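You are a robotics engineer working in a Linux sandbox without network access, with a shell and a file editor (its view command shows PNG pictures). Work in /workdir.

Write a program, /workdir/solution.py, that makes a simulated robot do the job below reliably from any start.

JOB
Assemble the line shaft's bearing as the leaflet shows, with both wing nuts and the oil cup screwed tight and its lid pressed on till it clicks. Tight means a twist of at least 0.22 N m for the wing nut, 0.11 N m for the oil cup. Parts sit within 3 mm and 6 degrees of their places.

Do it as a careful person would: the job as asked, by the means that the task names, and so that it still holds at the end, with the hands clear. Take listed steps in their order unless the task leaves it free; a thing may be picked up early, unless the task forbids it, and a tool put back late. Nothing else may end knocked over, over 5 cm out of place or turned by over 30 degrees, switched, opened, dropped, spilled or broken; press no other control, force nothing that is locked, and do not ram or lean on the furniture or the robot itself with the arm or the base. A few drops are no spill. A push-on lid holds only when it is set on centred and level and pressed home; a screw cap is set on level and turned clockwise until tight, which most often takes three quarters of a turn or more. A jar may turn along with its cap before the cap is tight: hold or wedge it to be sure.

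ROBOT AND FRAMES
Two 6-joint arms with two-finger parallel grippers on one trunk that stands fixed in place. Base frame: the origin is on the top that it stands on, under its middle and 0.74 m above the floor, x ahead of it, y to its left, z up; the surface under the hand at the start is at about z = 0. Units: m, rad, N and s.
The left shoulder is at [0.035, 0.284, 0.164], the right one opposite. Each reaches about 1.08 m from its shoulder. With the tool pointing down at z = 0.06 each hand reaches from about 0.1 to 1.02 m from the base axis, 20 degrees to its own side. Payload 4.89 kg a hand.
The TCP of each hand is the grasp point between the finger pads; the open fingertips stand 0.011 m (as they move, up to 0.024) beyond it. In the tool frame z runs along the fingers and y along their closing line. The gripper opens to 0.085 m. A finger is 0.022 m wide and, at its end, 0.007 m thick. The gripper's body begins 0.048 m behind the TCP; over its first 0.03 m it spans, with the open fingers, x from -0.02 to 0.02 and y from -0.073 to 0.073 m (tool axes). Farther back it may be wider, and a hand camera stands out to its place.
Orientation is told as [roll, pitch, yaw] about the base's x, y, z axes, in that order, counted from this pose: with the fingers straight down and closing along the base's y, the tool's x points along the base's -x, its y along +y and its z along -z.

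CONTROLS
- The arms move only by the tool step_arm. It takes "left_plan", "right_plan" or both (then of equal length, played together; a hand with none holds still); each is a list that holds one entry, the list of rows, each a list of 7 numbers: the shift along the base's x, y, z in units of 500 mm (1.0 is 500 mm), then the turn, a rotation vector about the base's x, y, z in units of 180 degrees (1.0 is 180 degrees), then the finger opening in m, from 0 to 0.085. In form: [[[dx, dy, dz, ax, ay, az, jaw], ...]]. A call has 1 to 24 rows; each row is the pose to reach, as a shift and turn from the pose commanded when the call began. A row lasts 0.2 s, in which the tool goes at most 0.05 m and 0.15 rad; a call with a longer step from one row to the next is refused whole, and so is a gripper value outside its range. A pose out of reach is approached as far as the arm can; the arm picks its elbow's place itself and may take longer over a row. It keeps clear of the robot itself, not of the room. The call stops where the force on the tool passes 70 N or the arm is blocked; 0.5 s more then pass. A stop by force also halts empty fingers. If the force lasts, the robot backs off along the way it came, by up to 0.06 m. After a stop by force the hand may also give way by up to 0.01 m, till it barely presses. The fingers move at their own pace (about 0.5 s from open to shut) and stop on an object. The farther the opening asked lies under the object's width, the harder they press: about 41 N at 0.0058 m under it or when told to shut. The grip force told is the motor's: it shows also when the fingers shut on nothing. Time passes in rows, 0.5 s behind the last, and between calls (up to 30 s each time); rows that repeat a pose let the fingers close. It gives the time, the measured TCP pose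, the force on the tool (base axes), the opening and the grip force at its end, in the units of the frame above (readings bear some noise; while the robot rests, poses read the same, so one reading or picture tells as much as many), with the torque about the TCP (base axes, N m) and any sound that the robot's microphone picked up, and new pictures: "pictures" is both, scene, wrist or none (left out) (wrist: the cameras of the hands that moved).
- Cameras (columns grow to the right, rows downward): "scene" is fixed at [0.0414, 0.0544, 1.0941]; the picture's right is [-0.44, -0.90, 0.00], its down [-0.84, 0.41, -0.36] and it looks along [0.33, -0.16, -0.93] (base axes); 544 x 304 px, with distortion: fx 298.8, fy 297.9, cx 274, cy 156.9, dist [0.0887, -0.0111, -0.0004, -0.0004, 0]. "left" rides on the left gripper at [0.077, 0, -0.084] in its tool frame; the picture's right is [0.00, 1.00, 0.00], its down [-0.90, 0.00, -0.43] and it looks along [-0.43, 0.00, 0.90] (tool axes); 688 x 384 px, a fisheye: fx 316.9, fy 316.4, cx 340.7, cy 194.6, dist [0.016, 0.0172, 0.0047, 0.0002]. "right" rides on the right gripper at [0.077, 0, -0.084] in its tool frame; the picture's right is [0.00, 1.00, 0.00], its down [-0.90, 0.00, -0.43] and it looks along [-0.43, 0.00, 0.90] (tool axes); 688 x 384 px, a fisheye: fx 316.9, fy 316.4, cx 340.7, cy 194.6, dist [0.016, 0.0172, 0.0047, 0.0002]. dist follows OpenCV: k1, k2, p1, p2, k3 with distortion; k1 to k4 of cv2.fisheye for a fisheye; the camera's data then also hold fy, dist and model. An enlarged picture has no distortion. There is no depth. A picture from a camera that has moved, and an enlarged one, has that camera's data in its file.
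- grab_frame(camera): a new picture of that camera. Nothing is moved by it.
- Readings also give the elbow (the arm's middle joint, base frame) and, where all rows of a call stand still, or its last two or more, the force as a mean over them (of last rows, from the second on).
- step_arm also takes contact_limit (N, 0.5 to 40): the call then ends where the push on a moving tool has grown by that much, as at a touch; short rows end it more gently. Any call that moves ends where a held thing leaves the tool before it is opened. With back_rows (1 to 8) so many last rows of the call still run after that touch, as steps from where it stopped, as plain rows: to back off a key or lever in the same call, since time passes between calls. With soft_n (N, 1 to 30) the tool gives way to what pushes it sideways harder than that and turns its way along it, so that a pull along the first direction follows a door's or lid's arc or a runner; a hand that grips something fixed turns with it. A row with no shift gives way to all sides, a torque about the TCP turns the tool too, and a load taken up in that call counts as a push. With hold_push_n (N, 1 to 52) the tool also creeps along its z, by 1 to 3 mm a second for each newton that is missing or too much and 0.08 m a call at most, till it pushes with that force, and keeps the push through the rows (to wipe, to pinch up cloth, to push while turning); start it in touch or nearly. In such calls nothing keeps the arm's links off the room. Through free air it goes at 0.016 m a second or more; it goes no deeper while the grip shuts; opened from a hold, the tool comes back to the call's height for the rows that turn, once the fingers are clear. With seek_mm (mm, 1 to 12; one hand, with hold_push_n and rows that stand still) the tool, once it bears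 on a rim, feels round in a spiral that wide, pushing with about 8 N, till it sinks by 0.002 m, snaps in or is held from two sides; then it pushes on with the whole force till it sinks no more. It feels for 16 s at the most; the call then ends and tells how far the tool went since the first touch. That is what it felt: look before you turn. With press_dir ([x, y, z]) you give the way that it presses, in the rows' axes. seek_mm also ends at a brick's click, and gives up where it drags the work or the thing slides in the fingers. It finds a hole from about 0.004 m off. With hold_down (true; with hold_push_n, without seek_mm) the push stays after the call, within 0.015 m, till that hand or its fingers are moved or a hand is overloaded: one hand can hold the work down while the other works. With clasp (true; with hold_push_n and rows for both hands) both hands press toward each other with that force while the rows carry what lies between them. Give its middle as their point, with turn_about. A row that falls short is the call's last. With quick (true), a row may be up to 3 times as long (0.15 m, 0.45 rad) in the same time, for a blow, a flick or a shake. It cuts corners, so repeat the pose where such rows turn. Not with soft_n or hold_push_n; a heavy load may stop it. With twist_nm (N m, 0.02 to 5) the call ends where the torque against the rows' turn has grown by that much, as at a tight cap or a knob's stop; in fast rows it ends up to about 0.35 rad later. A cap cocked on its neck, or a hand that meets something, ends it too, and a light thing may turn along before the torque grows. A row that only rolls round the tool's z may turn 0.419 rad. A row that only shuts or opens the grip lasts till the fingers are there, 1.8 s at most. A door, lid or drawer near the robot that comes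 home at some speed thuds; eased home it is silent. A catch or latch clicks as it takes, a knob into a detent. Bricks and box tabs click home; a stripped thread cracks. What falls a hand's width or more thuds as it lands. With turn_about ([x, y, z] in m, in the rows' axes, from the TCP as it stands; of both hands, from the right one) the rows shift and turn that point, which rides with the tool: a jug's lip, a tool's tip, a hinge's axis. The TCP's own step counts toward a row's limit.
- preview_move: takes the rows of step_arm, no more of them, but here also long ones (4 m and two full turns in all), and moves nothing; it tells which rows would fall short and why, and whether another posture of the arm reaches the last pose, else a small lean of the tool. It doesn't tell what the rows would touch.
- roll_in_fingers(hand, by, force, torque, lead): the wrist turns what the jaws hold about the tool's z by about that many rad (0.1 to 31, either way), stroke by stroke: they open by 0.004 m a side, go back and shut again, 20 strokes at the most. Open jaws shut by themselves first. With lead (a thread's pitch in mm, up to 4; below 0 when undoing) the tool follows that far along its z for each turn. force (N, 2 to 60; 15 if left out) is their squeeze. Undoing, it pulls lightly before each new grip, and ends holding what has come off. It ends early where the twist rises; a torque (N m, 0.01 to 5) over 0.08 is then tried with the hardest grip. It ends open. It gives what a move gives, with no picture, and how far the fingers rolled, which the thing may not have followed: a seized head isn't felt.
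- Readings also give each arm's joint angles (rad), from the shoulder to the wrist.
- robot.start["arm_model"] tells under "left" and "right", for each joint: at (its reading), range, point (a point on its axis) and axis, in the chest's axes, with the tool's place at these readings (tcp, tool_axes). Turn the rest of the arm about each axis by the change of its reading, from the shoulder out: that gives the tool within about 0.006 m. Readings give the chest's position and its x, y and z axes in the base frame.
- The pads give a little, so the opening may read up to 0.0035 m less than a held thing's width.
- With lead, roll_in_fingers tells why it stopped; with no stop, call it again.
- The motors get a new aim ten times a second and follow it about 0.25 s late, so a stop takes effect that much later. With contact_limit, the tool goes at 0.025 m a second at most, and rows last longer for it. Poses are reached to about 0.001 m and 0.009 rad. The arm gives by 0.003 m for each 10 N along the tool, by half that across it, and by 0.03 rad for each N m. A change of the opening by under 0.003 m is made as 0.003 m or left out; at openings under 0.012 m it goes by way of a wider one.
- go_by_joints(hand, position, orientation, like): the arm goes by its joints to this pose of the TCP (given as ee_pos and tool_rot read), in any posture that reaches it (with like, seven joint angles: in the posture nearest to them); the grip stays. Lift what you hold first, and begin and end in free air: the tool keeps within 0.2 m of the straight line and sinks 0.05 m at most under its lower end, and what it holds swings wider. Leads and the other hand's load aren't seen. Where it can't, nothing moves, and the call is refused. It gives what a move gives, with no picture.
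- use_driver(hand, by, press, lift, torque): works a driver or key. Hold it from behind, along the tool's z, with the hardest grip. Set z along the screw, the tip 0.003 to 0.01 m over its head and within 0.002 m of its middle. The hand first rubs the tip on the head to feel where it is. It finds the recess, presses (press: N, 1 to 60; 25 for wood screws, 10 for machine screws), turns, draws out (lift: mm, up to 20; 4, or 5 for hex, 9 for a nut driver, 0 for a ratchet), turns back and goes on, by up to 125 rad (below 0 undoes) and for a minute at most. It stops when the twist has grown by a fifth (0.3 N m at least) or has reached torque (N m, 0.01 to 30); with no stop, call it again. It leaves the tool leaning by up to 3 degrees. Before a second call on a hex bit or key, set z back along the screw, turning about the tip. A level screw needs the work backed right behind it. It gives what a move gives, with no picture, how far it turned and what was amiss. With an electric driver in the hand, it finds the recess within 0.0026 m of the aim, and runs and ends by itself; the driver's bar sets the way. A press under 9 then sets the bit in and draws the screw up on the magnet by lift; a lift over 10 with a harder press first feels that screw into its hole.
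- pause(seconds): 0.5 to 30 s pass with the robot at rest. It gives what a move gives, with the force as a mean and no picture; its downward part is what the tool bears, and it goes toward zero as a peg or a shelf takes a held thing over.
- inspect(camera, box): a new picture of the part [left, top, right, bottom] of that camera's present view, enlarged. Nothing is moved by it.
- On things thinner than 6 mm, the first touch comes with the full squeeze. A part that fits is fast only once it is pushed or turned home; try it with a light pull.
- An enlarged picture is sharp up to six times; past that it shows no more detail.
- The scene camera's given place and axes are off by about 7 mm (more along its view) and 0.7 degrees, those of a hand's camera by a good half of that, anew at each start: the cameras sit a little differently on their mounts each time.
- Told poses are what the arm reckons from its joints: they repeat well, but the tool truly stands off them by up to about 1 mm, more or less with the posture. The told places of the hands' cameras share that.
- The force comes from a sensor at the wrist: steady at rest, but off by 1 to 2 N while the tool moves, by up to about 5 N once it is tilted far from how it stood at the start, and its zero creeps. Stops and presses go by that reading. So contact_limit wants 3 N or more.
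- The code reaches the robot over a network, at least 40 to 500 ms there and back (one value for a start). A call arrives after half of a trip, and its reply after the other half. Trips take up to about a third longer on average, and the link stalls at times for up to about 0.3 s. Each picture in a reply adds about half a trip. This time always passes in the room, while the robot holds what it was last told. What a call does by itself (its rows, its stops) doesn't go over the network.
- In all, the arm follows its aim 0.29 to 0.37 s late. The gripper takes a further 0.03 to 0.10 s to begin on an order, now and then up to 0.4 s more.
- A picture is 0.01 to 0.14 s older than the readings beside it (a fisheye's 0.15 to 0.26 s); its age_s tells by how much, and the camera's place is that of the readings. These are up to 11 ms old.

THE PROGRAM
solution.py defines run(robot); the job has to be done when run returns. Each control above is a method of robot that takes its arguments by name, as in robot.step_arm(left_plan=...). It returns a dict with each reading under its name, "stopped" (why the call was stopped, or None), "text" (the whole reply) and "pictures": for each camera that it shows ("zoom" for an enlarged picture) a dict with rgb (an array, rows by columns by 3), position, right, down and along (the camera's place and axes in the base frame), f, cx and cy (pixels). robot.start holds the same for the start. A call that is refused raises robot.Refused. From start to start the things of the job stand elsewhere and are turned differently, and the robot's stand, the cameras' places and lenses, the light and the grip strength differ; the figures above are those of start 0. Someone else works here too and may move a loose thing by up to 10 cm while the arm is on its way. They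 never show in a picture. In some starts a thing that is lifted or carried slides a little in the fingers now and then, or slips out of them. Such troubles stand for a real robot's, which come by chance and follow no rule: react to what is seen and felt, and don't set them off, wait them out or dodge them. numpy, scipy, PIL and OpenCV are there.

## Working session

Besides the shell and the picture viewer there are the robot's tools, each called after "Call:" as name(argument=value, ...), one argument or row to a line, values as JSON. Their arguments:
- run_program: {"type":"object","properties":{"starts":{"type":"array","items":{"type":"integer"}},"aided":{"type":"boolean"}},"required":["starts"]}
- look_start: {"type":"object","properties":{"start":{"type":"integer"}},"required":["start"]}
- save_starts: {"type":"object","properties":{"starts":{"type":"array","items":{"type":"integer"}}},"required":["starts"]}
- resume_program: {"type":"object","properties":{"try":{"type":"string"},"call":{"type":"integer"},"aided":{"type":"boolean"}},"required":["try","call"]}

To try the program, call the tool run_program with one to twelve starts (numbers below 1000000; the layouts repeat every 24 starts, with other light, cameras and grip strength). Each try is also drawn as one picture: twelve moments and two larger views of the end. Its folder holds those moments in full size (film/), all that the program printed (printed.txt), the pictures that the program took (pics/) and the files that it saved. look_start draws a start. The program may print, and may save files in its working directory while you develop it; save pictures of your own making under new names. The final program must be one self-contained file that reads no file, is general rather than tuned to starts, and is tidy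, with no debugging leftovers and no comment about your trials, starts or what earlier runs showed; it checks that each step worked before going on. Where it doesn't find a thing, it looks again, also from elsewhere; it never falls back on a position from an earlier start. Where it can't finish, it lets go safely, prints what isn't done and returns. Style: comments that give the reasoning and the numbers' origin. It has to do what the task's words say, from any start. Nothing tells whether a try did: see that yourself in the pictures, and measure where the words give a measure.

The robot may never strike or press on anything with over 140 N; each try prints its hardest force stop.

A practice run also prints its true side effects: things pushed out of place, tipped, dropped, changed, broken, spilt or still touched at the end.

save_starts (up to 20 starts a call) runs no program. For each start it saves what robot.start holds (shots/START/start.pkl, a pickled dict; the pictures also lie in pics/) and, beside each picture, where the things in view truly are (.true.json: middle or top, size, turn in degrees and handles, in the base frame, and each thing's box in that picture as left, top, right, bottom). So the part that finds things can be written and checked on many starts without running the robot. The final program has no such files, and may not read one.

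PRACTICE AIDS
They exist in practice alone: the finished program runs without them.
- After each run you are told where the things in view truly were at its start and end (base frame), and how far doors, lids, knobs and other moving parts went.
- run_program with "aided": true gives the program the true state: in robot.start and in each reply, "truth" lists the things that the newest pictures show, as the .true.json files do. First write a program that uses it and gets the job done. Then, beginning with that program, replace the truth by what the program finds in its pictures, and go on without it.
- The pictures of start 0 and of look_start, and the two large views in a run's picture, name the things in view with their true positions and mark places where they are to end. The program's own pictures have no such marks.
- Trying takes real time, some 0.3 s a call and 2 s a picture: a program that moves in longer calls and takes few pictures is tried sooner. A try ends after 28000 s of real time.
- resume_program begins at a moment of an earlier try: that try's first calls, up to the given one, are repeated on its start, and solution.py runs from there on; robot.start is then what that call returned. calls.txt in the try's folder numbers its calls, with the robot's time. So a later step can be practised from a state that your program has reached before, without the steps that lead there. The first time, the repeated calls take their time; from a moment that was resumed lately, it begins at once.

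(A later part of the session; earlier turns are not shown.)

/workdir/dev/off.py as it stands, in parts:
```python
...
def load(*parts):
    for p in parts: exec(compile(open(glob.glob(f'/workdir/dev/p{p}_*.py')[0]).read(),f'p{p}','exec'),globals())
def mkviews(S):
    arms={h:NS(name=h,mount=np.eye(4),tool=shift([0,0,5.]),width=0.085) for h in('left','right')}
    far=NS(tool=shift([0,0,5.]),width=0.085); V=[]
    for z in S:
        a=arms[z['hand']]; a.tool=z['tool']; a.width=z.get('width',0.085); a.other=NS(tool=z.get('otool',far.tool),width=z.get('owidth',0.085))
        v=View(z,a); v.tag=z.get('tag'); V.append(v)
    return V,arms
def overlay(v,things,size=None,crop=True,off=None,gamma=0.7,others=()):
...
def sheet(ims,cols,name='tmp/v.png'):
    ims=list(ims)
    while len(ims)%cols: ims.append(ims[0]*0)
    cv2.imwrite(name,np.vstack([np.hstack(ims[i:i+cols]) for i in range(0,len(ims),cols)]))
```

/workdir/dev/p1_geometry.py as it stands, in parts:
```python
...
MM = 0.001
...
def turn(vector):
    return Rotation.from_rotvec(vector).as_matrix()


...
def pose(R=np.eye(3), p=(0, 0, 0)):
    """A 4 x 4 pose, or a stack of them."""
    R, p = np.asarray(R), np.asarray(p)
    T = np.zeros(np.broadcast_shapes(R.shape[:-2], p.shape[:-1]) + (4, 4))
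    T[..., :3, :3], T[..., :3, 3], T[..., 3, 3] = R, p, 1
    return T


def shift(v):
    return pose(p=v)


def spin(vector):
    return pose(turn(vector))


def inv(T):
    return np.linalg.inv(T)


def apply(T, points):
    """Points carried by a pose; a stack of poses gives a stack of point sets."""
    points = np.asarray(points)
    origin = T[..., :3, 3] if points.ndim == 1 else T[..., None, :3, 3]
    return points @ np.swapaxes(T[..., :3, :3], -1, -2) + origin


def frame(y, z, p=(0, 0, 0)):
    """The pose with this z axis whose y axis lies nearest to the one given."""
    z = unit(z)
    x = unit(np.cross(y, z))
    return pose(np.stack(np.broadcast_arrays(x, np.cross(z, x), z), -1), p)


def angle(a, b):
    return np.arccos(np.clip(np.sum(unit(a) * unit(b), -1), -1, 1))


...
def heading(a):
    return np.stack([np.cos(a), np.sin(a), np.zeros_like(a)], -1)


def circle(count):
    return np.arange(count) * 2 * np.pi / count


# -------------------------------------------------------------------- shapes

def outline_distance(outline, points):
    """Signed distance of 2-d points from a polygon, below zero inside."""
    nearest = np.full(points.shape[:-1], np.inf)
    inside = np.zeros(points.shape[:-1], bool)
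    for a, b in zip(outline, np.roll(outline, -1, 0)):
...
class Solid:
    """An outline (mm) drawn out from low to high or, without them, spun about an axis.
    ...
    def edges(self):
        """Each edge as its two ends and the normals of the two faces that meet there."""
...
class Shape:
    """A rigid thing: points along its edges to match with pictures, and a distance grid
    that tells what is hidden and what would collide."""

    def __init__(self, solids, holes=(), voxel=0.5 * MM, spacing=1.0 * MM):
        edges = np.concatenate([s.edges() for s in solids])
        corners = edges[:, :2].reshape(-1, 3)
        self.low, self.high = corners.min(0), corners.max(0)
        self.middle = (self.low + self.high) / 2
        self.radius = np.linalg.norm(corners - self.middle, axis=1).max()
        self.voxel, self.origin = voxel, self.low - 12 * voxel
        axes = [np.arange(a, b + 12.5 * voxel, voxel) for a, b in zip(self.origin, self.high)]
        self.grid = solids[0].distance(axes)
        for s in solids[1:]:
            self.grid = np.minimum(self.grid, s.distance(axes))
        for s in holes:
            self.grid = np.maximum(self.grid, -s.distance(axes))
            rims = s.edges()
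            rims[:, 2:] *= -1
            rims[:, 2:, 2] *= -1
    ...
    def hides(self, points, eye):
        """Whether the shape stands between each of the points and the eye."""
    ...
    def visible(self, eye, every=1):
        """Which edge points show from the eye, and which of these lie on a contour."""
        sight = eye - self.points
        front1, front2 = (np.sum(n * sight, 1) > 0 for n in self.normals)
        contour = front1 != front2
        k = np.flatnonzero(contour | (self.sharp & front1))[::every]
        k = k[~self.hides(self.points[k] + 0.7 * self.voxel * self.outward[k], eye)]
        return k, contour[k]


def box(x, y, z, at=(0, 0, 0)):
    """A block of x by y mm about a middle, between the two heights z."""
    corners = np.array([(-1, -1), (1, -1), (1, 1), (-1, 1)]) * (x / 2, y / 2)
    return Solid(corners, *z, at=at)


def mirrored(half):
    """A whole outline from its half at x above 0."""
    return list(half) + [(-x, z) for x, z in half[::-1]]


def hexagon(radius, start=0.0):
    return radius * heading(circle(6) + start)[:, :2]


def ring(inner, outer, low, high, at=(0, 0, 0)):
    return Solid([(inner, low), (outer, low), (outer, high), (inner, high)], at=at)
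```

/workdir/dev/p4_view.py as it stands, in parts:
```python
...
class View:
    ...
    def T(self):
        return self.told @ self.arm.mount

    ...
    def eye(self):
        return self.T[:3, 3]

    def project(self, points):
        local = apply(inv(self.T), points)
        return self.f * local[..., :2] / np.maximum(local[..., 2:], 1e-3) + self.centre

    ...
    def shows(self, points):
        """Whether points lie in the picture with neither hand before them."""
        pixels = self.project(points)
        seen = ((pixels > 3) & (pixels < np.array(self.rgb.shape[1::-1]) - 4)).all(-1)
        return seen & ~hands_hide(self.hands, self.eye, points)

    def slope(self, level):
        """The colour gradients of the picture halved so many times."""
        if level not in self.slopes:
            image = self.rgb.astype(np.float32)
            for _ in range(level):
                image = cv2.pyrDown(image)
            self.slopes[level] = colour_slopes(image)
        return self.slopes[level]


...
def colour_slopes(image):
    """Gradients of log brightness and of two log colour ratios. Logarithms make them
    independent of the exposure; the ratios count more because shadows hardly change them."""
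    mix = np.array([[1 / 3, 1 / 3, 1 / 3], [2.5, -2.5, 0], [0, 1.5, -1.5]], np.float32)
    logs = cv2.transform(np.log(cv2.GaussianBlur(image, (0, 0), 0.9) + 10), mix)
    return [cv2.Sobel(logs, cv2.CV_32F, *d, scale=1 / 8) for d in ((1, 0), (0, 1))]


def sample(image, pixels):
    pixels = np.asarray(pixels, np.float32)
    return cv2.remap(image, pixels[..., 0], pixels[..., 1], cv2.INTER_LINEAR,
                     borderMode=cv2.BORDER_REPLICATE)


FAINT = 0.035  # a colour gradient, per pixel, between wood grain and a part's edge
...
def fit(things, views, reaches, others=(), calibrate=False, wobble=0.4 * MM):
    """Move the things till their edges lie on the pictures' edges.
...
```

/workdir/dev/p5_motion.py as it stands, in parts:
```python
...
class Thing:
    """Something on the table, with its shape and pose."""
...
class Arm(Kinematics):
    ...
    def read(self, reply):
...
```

View /workdir/tmp/v.png

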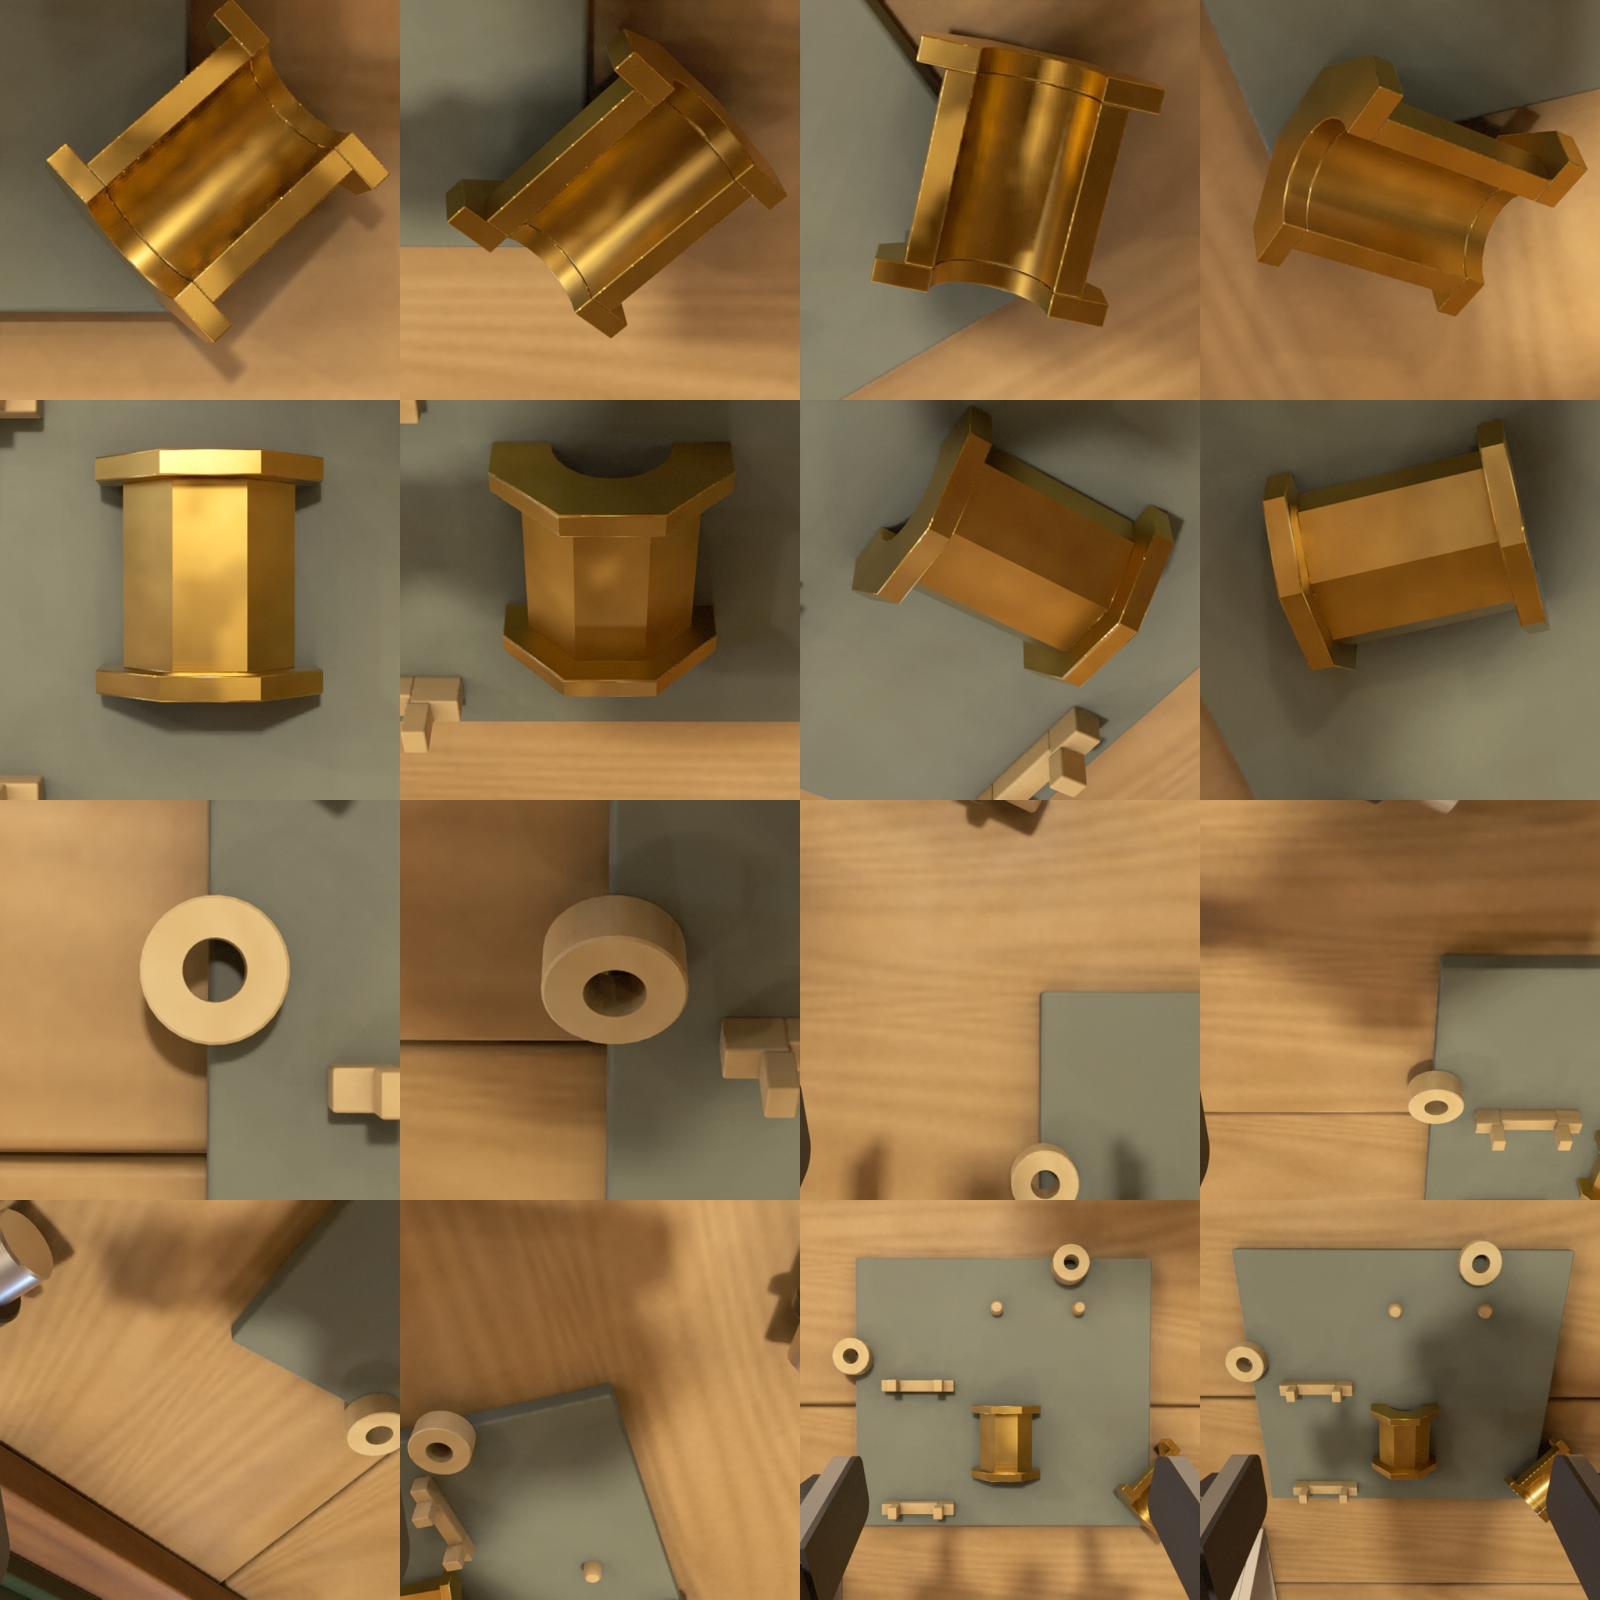

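View /workdir/tmp/w.png

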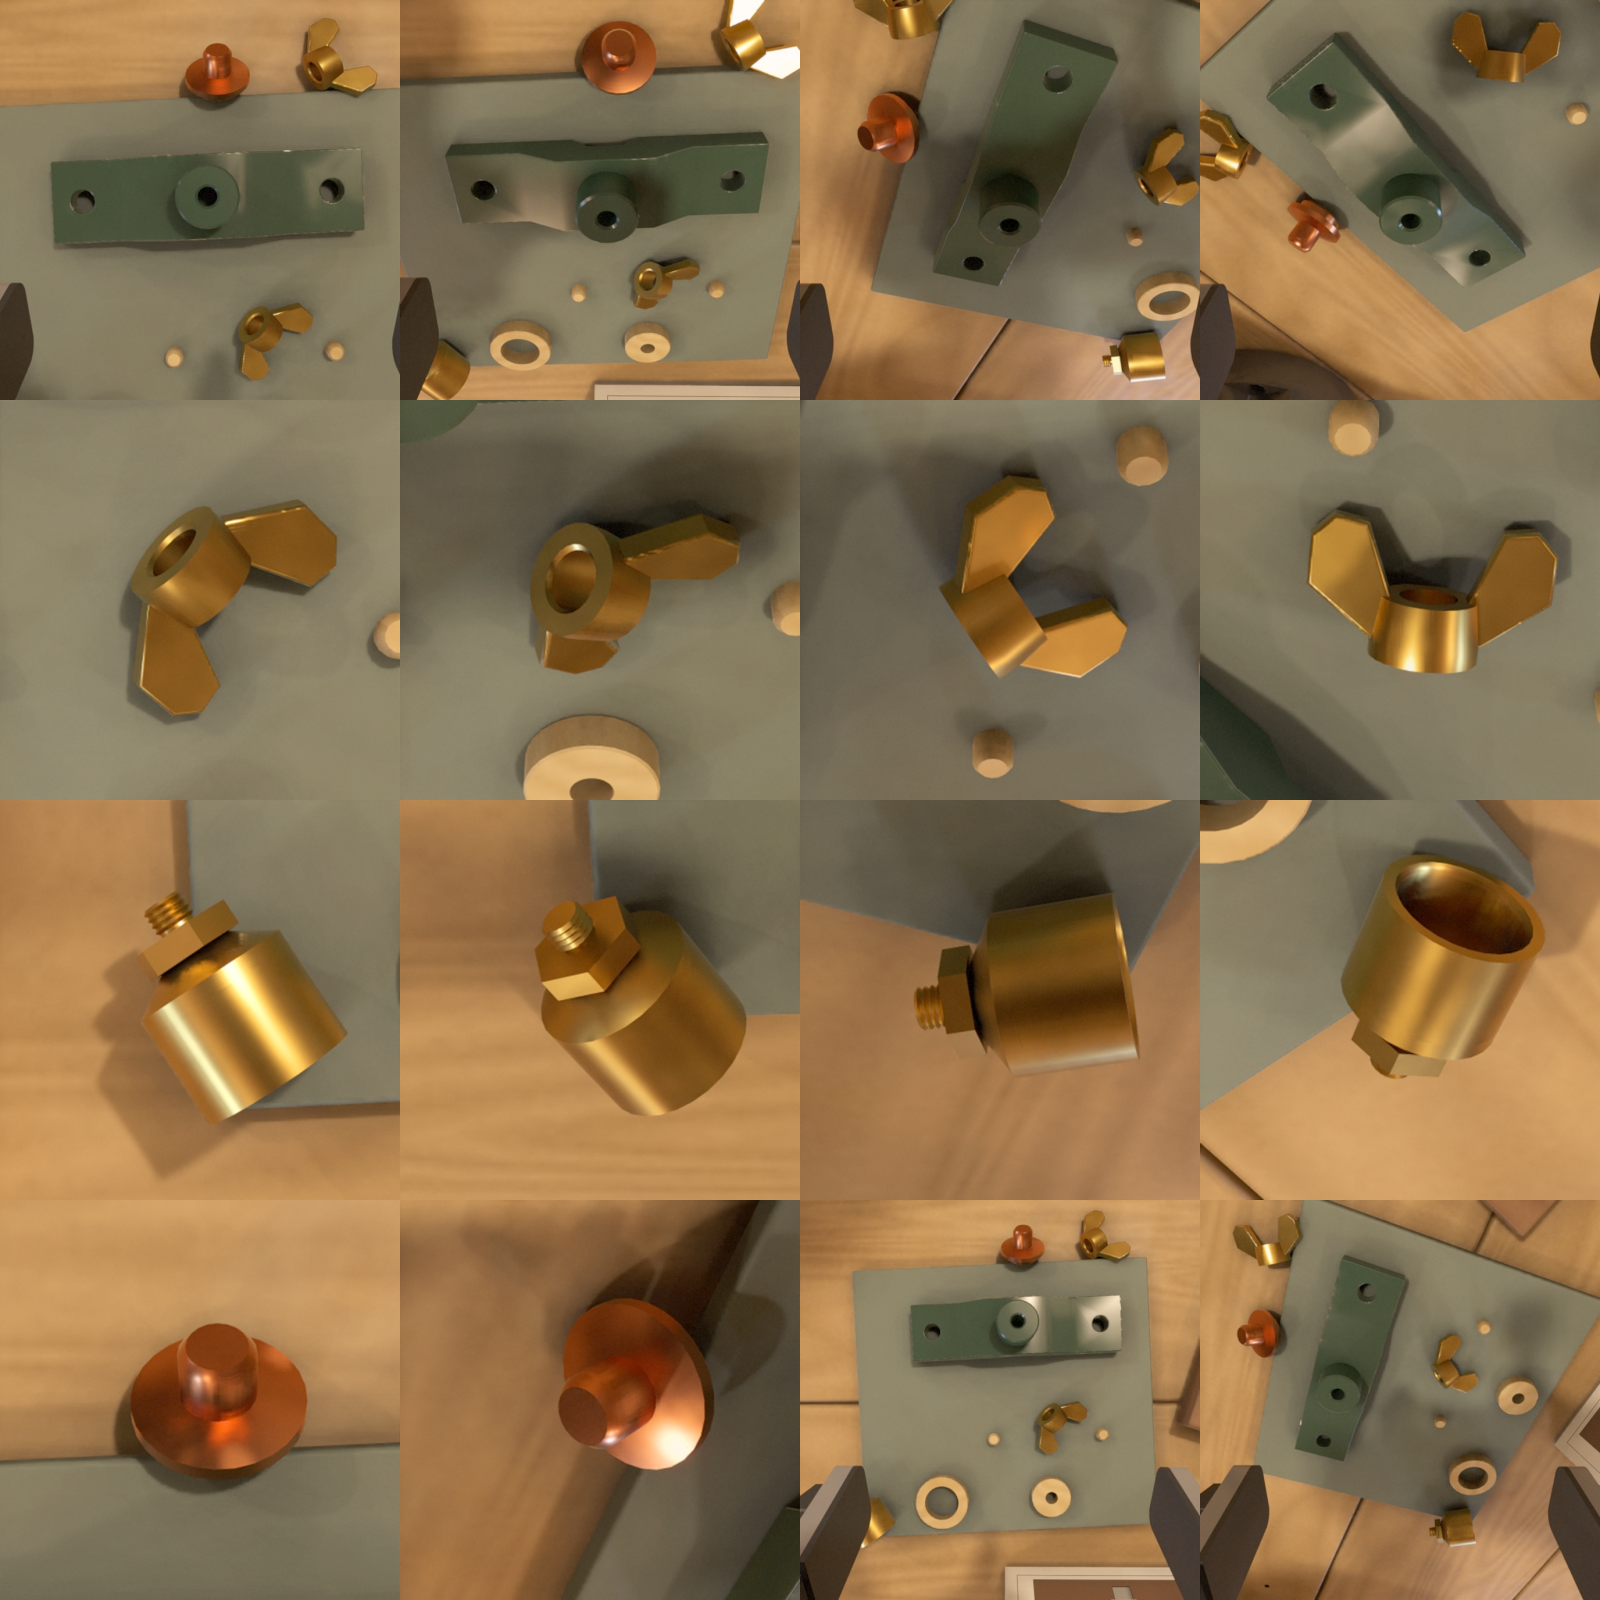

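```bash
cd /workdir && python - <<'E'
import re
s=open('dev/p1_geometry.py').read()
s=s.replace('''def circle(count):
    return np.arange(count) * 2 * np.pi / count
''','''def circle(count):
    return np.arange(count) * 2 * np.pi / count


def sphere(count):
    """Directions spread evenly all round (a Fibonacci lattice)."""
    k = np.arange(count)
    z = 1 - (2 * k + 1) / count
    return heading(k * np.pi * (3 - 5 ** 0.5)) * np.sqrt(1 - z * z)[:, None] + z[:, None] * Z
''')
s=s.replace('''    that tells what is hidden and what would collide."""

    def __init__(self, solids, holes=(), voxel=0.5 * MM, spacing=1.0 * MM):
''','''    that tells what is hidden and what would collide.

    It looks the same 'fold' times in a turn about its z axis (0: it is round), and with
    'flips' also upside down.
    """
    SIGHTS = sphere(400)

    def __init__(self, solids, holes=(), voxel=0.5 * MM, spacing=1.0 * MM, fold=2, flips=False):
        self.fold, self.flips, self.sketches = fold, flips, {}
''')
s=s.replace('''        return k, contour[k]

''','''        return k, contour[k]

    def sketch(self, sight, count=48):
        """A few edge points that stand for the look from one of SIGHTS, and the length of
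        edge that shows from there."""
        if sight not in self.sketches:
            direction = self.SIGHTS[sight]
            k, contour = self.visible(self.middle + 0.27 * direction, 2)
            length = self.length[k] * np.linalg.norm(np.cross(self.tangent[k], direction), axis=1)
            run = np.cumsum(length * np.where(contour, 1.0, 0.6))
            chosen = k[np.searchsorted(run, (np.arange(count) + 0.5) / count * run[-1])]
            self.sketches[sight] = chosen, run[-1]
        return self.sketches[sight]

    def twins(self, steps=24):
        """The poses, in its own frame, in which it looks the same."""
        turns = spin(circle(self.fold or steps)[:, None] * Z)
        if self.flips:
            flip = shift(self.middle) @ spin(np.pi * X) @ shift(-self.middle)
            turns = np.concatenate([turns, turns @ flip])
        return turns

    def apart(self, A, B):
        """How far the shape's rim is from pose to pose, whichever way round it is."""
        moved = np.linalg.norm(apply(A, self.middle) - apply(B, self.middle), axis=-1)
        R = np.swapaxes(A[..., None, :3, :3], -1, -2) @ B[..., None, :3, :3] @ self.twins(60)[:, :3, :3]
        cosine = (np.trace(R, axis1=-2, axis2=-1).max(-1) - 1) / 2
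        return moved + self.radius * np.arccos(np.clip(cosine, -1, 1))

''')
open('dev/p1_geometry.py','w').write(s)
E
cat > dev/p2_models.py <<'E'


def half_octagon(across):
    a, b = across / 2, across / 2 * np.tan(np.pi / 8)
    bore = 12.3 * heading(np.linspace(0, -np.pi, 17))[:, :2]
    return [(-a, 0), (-a, -b), (-b, -a), (b, -a), (a, -b), (a, 0)] + bore.tolist()


@functools.cache
def shapes():
    stud = [(0, 60), (5, 60), (5, 98.6), (4, 100), (0, 100)]
    block = mirrored([(8, 46), (19.3, 57.3), (19.3, 65.2), (76, 65.2), (76, 30)])
    wing = [(8, 3), (21, 11), (22, 20), (18, 25), (12, 23), (7, 11)]
    fine = dict(voxel=0.35 * MM, spacing=0.7 * MM)
    return {
        'pedestal': Shape(
            [box(240, 130, (0, 22)), box(208, 55, (22, 35)), Solid(block, -20, 20, 'y')]
            + [Solid(stud, at=(x, 0, 0)) for x in (-60, 60)]
            + [Solid(hexagon(8.7), 31, 38.5, at=(x, 0, 0)) for x in (-91.5, 91.5)], voxel=MM, spacing=1.5 * MM),
        'leaflet': Shape([Solid([(-97, 0), (97, 0), (97, 265), (75, 265)], -210, 210, 'y')], voxel=4 * MM, spacing=4 * MM, fold=1),
        'brass': Shape([Solid(half_octagon(38), -22, 22, 'y'), Solid(half_octagon(50), 21, 26, 'y'),
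                        Solid(half_octagon(50), -26, -21, 'y')]),
        'shaft': Shape([Solid([(0, -55), (11, -55), (12, -54), (12, -34), (18, -34), (18, -28), (12, -28),
                               (12, 28), (18, 28), (18, 34), (12, 34), (12, 54), (11, 55), (0, 55)])], fold=0, flips=True),
        'spacer': Shape([ring(5.3, 12, 0, 12)], spacing=0.7 * MM, fold=0, flips=True),
        'yoke': Shape([Solid(mirrored([(8, 7), (15, 0), (75, 0), (75, 12), (40, 12), (20, 21)]), -20, 20, 'y'),
                       Solid([(4, 15), (14, 15), (14, 39), (4, 39)])],
                      [Solid([(0, 0), (5.5, 0), (5.5, 12), (0, 12)], at=(x, 0, 0)) for x in (-60, 60)]),
        'nut': Shape([Solid([(5, 0), (9, 0), (7.8, 11), (5, 11)]), Solid(wing, -2.5, 2.5, 'y'),
                      Solid([(-x, z) for x, z in wing], -2.5, 2.5, 'y')], **fine),
        'cup': Shape([Solid([(0, 0), (3.8, 0), (3.8, 7), (8, 7), (8, 12), (15, 15.5), (15, 38), (12.5, 38), (12.5, 18), (0, 18)]),
                      Solid(hexagon(10), 6, 11)], fold=6, **fine),
        'lid': Shape([Solid([(0, 0), (12, 0), (12, 4), (16, 4), (16, 7), (7, 10), (7, 21), (5.5, 23), (0, 23)])],
                     fold=0, **fine),
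    }
E
cat > dev/p6_find.py <<'E'


# ------------------------------------------------------------ finding things

BINS = 8  # edge directions told apart in the search
UNSEEN = 0.35  # what an edge counts for where a view can't tell


def plan_view(view, corner, cell, size, height, others=()):
    """The picture thrown on a level plane, rows along x and columns along y; and the part of
    it that is not hidden."""
    fine = np.linalg.norm(view.eye - (*corner + cell * np.array(size) / 2, height)) / view.f
    level = int(np.clip(np.log2(cell / fine) + 0.3, 0, 3))
    i, j = np.meshgrid(np.arange(size[0]), np.arange(size[1]), indexing='ij')
    points = np.stack([corner[0] + cell * i, corner[1] + cell * j, height + 0 * i], -1)
    image = sample(view.image(level), view.project(points) / 2 ** level)
    sparse = points[2::5, 2::5]
    seen = view.shows(sparse)
    for other in others:
        back = inv(other.T)
        seen[seen] = ~other.shape.hides(apply(back, sparse[seen]), apply(back, view.eye))
    return image, cv2.resize(seen.astype(np.uint8), size[::-1], interpolation=cv2.INTER_NEAREST) > 0


def edge_maps(view, corner, cell, size, height, others):
    """For each direction, how clear an edge across it lies near each cell of a level plane."""
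    image, seen = plan_view(view, corner, cell / 2, (2 * size, 2 * size), height, others)
    gx, gy = colour_slopes(image)
    xx, xy, yy = ((a * b).sum(-1) for a, b in ((gx, gx), (gx, gy), (gy, gy)))
    strength = np.sqrt(xx + yy)
    maps = []
    for a in circle(2 * BINS)[:BINS]:
        c, s = np.float32(np.cos(a)), np.float32(np.sin(a))
        normal = s * s * xx + 2 * s * c * xy + c * c * yy
        sides = [cv2.warpAffine(strength, np.float32([[1, 0, k * s], [0, 1, k * c]]), strength.shape)
                 for k in (-1, 1)]
        clear = (normal / (xx + yy + 1e-9)) ** 4 * normal / (normal + FAINT ** 2)
        clear *= strength >= np.maximum(*sides)
        # The poses tried are some way apart, so an edge also counts, for less, further off.
        clear = np.max([share * cv2.dilate(clear, cv2.getStructuringElement(cv2.MORPH_ELLIPSE, (k, k)))
                        for share, k in ((1.0, 3), (0.8, 5), (0.45, 7))], 0)
        maps.append(np.where(seen, clear, UNSEEN)[::2, ::2])
    return np.uint8(255 * np.array(maps))


@functools.cache
def attitudes(kind):
    """The rotations in which a thing may lie, and the height of its middle over its foot."""
    shape = shapes()[kind]
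    if shape.radius > 0.1:
        R = turn(circle(90)[:90 // shape.fold, None] * Z)
    else:
        up = np.vstack([sphere(330), Z, -Z])  # the room's z in the part's frame, 11 degrees apart
        around = np.arctan2(up[:, 1], up[:, 0]) % (2 * np.pi)
        up = up[around < 2 * np.pi / shape.fold] if shape.fold else (
            heading(np.linspace(-0.5, 0.5, 21) * np.pi)[:, [0, 2, 1]])
        up = up[up[:, 2] > -0.01] if shape.flips else up
        tilts = np.swapaxes(frame(Y + 0.01 * X, up)[:, :3, :3], 1, 2)
        R = (turn(circle(36)[:, None] * Z)[:, None] @ tilts).reshape(-1, 3, 3)
    height = -(R[:, 2] @ (shape.skin - shape.middle).T).min(1)
    lying = height < height.min() + 0.02  # nothing long stays standing on end
    return R[lying], height[lying]


def search(kind, views, around, span, others=(), floor=0.005, count=8):
    """Rough poses of a thing with its middle within 'span' of a place, the likeliest first.

    Its edges, in every attitude, are slid over the pictures' edges. Its foot is taken to be
    within 5 mm of 'floor', which covers both the table and the boards on it."""
    shape = shapes()[kind]
    R, height = attitudes(kind)
    cell = max(shape.radius / 24, 0.9 * MM)
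    level, rises = floor + np.median(height), (-0.005, 0.0, 0.005)
    slants = [(around[:2] - v.eye[:2]) / (v.eye[2] - level) for v in views]
    inner, spare = int(span / cell) + 1, int(np.abs(slants).max() * rises[-1] / cell) + 1
    reach = inner + spare
    size = 2 * (reach + int(1.5 * shape.radius / cell))
    corner = around[:2] - cell * size / 2
    middles = np.c_[np.tile(around[:2], (len(R), 1)), floor + height]
    totals = np.zeros((len(rises), len(R), 2 * inner + 1, 2 * inner + 1), np.float32)
    for view, slant in zip(views, slants):
        windows = np.lib.stride_tricks.sliding_window_view(
            edge_maps(view, corner, cell, size, level, others), (2 * reach + 1,) * 2, (1, 2))
        sights = (np.einsum('nij,ni->nj', R, view.eye - middles) @ shape.SIGHTS.T).argmax(1)
        k, length = (np.array(a) for a in zip(*map(shape.sketch, sights)))
        rays = (shape.points[k] - shape.middle) @ R.transpose(0, 2, 1) + middles[:, None] - view.eye
        across = np.cross(shape.tangent[k] @ R.transpose(0, 2, 1), rays)
        bins = np.rint(np.arctan2(across[..., 1], across[..., 0]) * BINS / np.pi).astype(int) % BINS
        spots = view.eye[:2] + rays[..., :2] * (level - view.eye[2]) / rays[..., 2:]
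        cells = np.clip(np.rint((spots - corner) / cell).astype(int) - reach, 0, size - 2 * reach - 1)
        sums = np.zeros((len(R), 2 * reach + 1, 2 * reach + 1), np.uint16)
        for n in range(k.shape[1]):
            sums += windows[bins[:, n], cells[:, n, 0], cells[:, n, 1]]
        # Of two equally clear outlines the longer one explains more.
        score = (sums / np.float32(255 * k.shape[1]) - UNSEEN) * np.float32(length ** 0.5)[:, None, None]
        for total, rise in zip(totals, rises):
            i, j = spare + np.rint(slant * rise / cell).astype(int)
            total += score[:, i:i + 2 * inner + 1, j:j + 2 * inner + 1]
    flat = totals.transpose(1, 0, 2, 3).reshape(len(R), -1)
    order = np.argsort(-flat.max(1))[:400]
    rise, i, j = np.unravel_index(flat[order].argmax(1), totals[:, 0].shape)
    middles = middles[order] + np.c_[(i - inner) * cell, (j - inner) * cell, np.take(rises, rise)]
    poses, found = pose(R[order], middles) @ shift(-shape.middle), []
    while len(poses) and len(found) < count:
        found.append(poses[0])
        poses = poses[shape.apart(poses[0], poses) > 0.35 * shape.radius]
    return found


def locate(kind, views, around, span, others=(), floor=0.005, count=8):
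    """The thing near a place, as the views show it best."""
    cell = max(shapes()[kind].radius / 24, 0.9 * MM)
    things = [Thing(kind, T) for T in search(kind, views, around, span, others, floor, count)]
    for thing in things:
        fit([thing], views, [3 * cell, 2.5 * cell, 2 * cell, 1.5 * cell, 1.5 * MM, 1.2 * MM], others)
    best = max(things, key=lambda t: t.match)
    fit([best], views, [1.2 * MM, 0.9 * MM, 0.9 * MM], others)
    return best
E
python - <<'E'
s=open('/workdir/dev/p4_view.py').read()
s=s.replace('''    def slope(self, level):
        """The colour gradients of the picture halved so many times."""
        if level not in self.slopes:
            image = self.rgb.astype(np.float32)
            for _ in range(level):
                image = cv2.pyrDown(image)
            self.slopes[level] = colour_slopes(image)
        return self.slopes[level]
''','''    def image(self, level):
        """The picture halved so many times."""
        return cv2.pyrDown(self.image(level - 1)) if level else self.rgb.astype(np.float32)

    def slope(self, level):
        if level not in self.slopes:
            self.slopes[level] = colour_slopes(self.image(level))
        return self.slopes[level]
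''')
open('/workdir/dev/p4_view.py','w').write(s)
E
cat > tmp/a.py <<'E'
exec(open('dev/off.py').read()); load(1,2,3,4,5,6)
S=pickle.load(open('runs/007_start8/shots.pkl','rb')); V,arms=mkviews(S)
for h,m in pickle.load(open('tmp/cal2.pkl','rb')).items(): arms[h].mount=m
t0=time.time(); shapes(); print('shapes',time.time()-t0)
ims=[]; out={}
for tag,kind,c in (('brass','brass',(0.399,0.35)),('brass2','brass',(0.365,0.237)),('spacer','spacer',(0.304,0.126)),('yoke','yoke',(0.286,-0.301)),('nut','nut',(0.355,-0.27)),('cup','cup',(0.418,-0.411)),('lid','lid',(0.224,-0.296))):
    vs=[v for v in V if v.tag==tag]; t0=time.time()
    t=locate(kind,[vs[0],vs[-1]],np.array(c)+0.004,0.012); print(tag,len(attitudes(kind)[0]),round(time.time()-t0,2),np.round(t.middle,4),round(np.degrees(angle(t.T[:3,2],Z))),round(t.match,2))
    fit([t],vs,[1.5*MM]*3); out[tag]=t.T
    ims+=[overlay(v,[t],400) for v in (vs[1],vs[-1])]
pickle.dump(out,open('tmp/poses8.pkl','wb'))
sheet(ims,4)
E
python tmp/a.py
```

```text
shapes 1.2636828422546387
brass 4176 1.26 [0.399  0.3498 0.017 ] 13 0.69
brass2 4176 0.85 [0.3648 0.2366 0.0219] 180 0.78
spacer 396 0.53 [0.3035 0.1244 0.0187] 3 0.49
yoke 1512 0.86 [ 0.286  -0.3021  0.028 ] 0 0.72
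nut 5976 1.92 [ 0.3557 -0.2706  0.018 ] 115 0.68
cup 2016 0.91 [ 0.4177 -0.4116  0.0241] 90 0.8
lid 756 0.71 [ 0.2236 -0.2968  0.0167] 37 0.57
```

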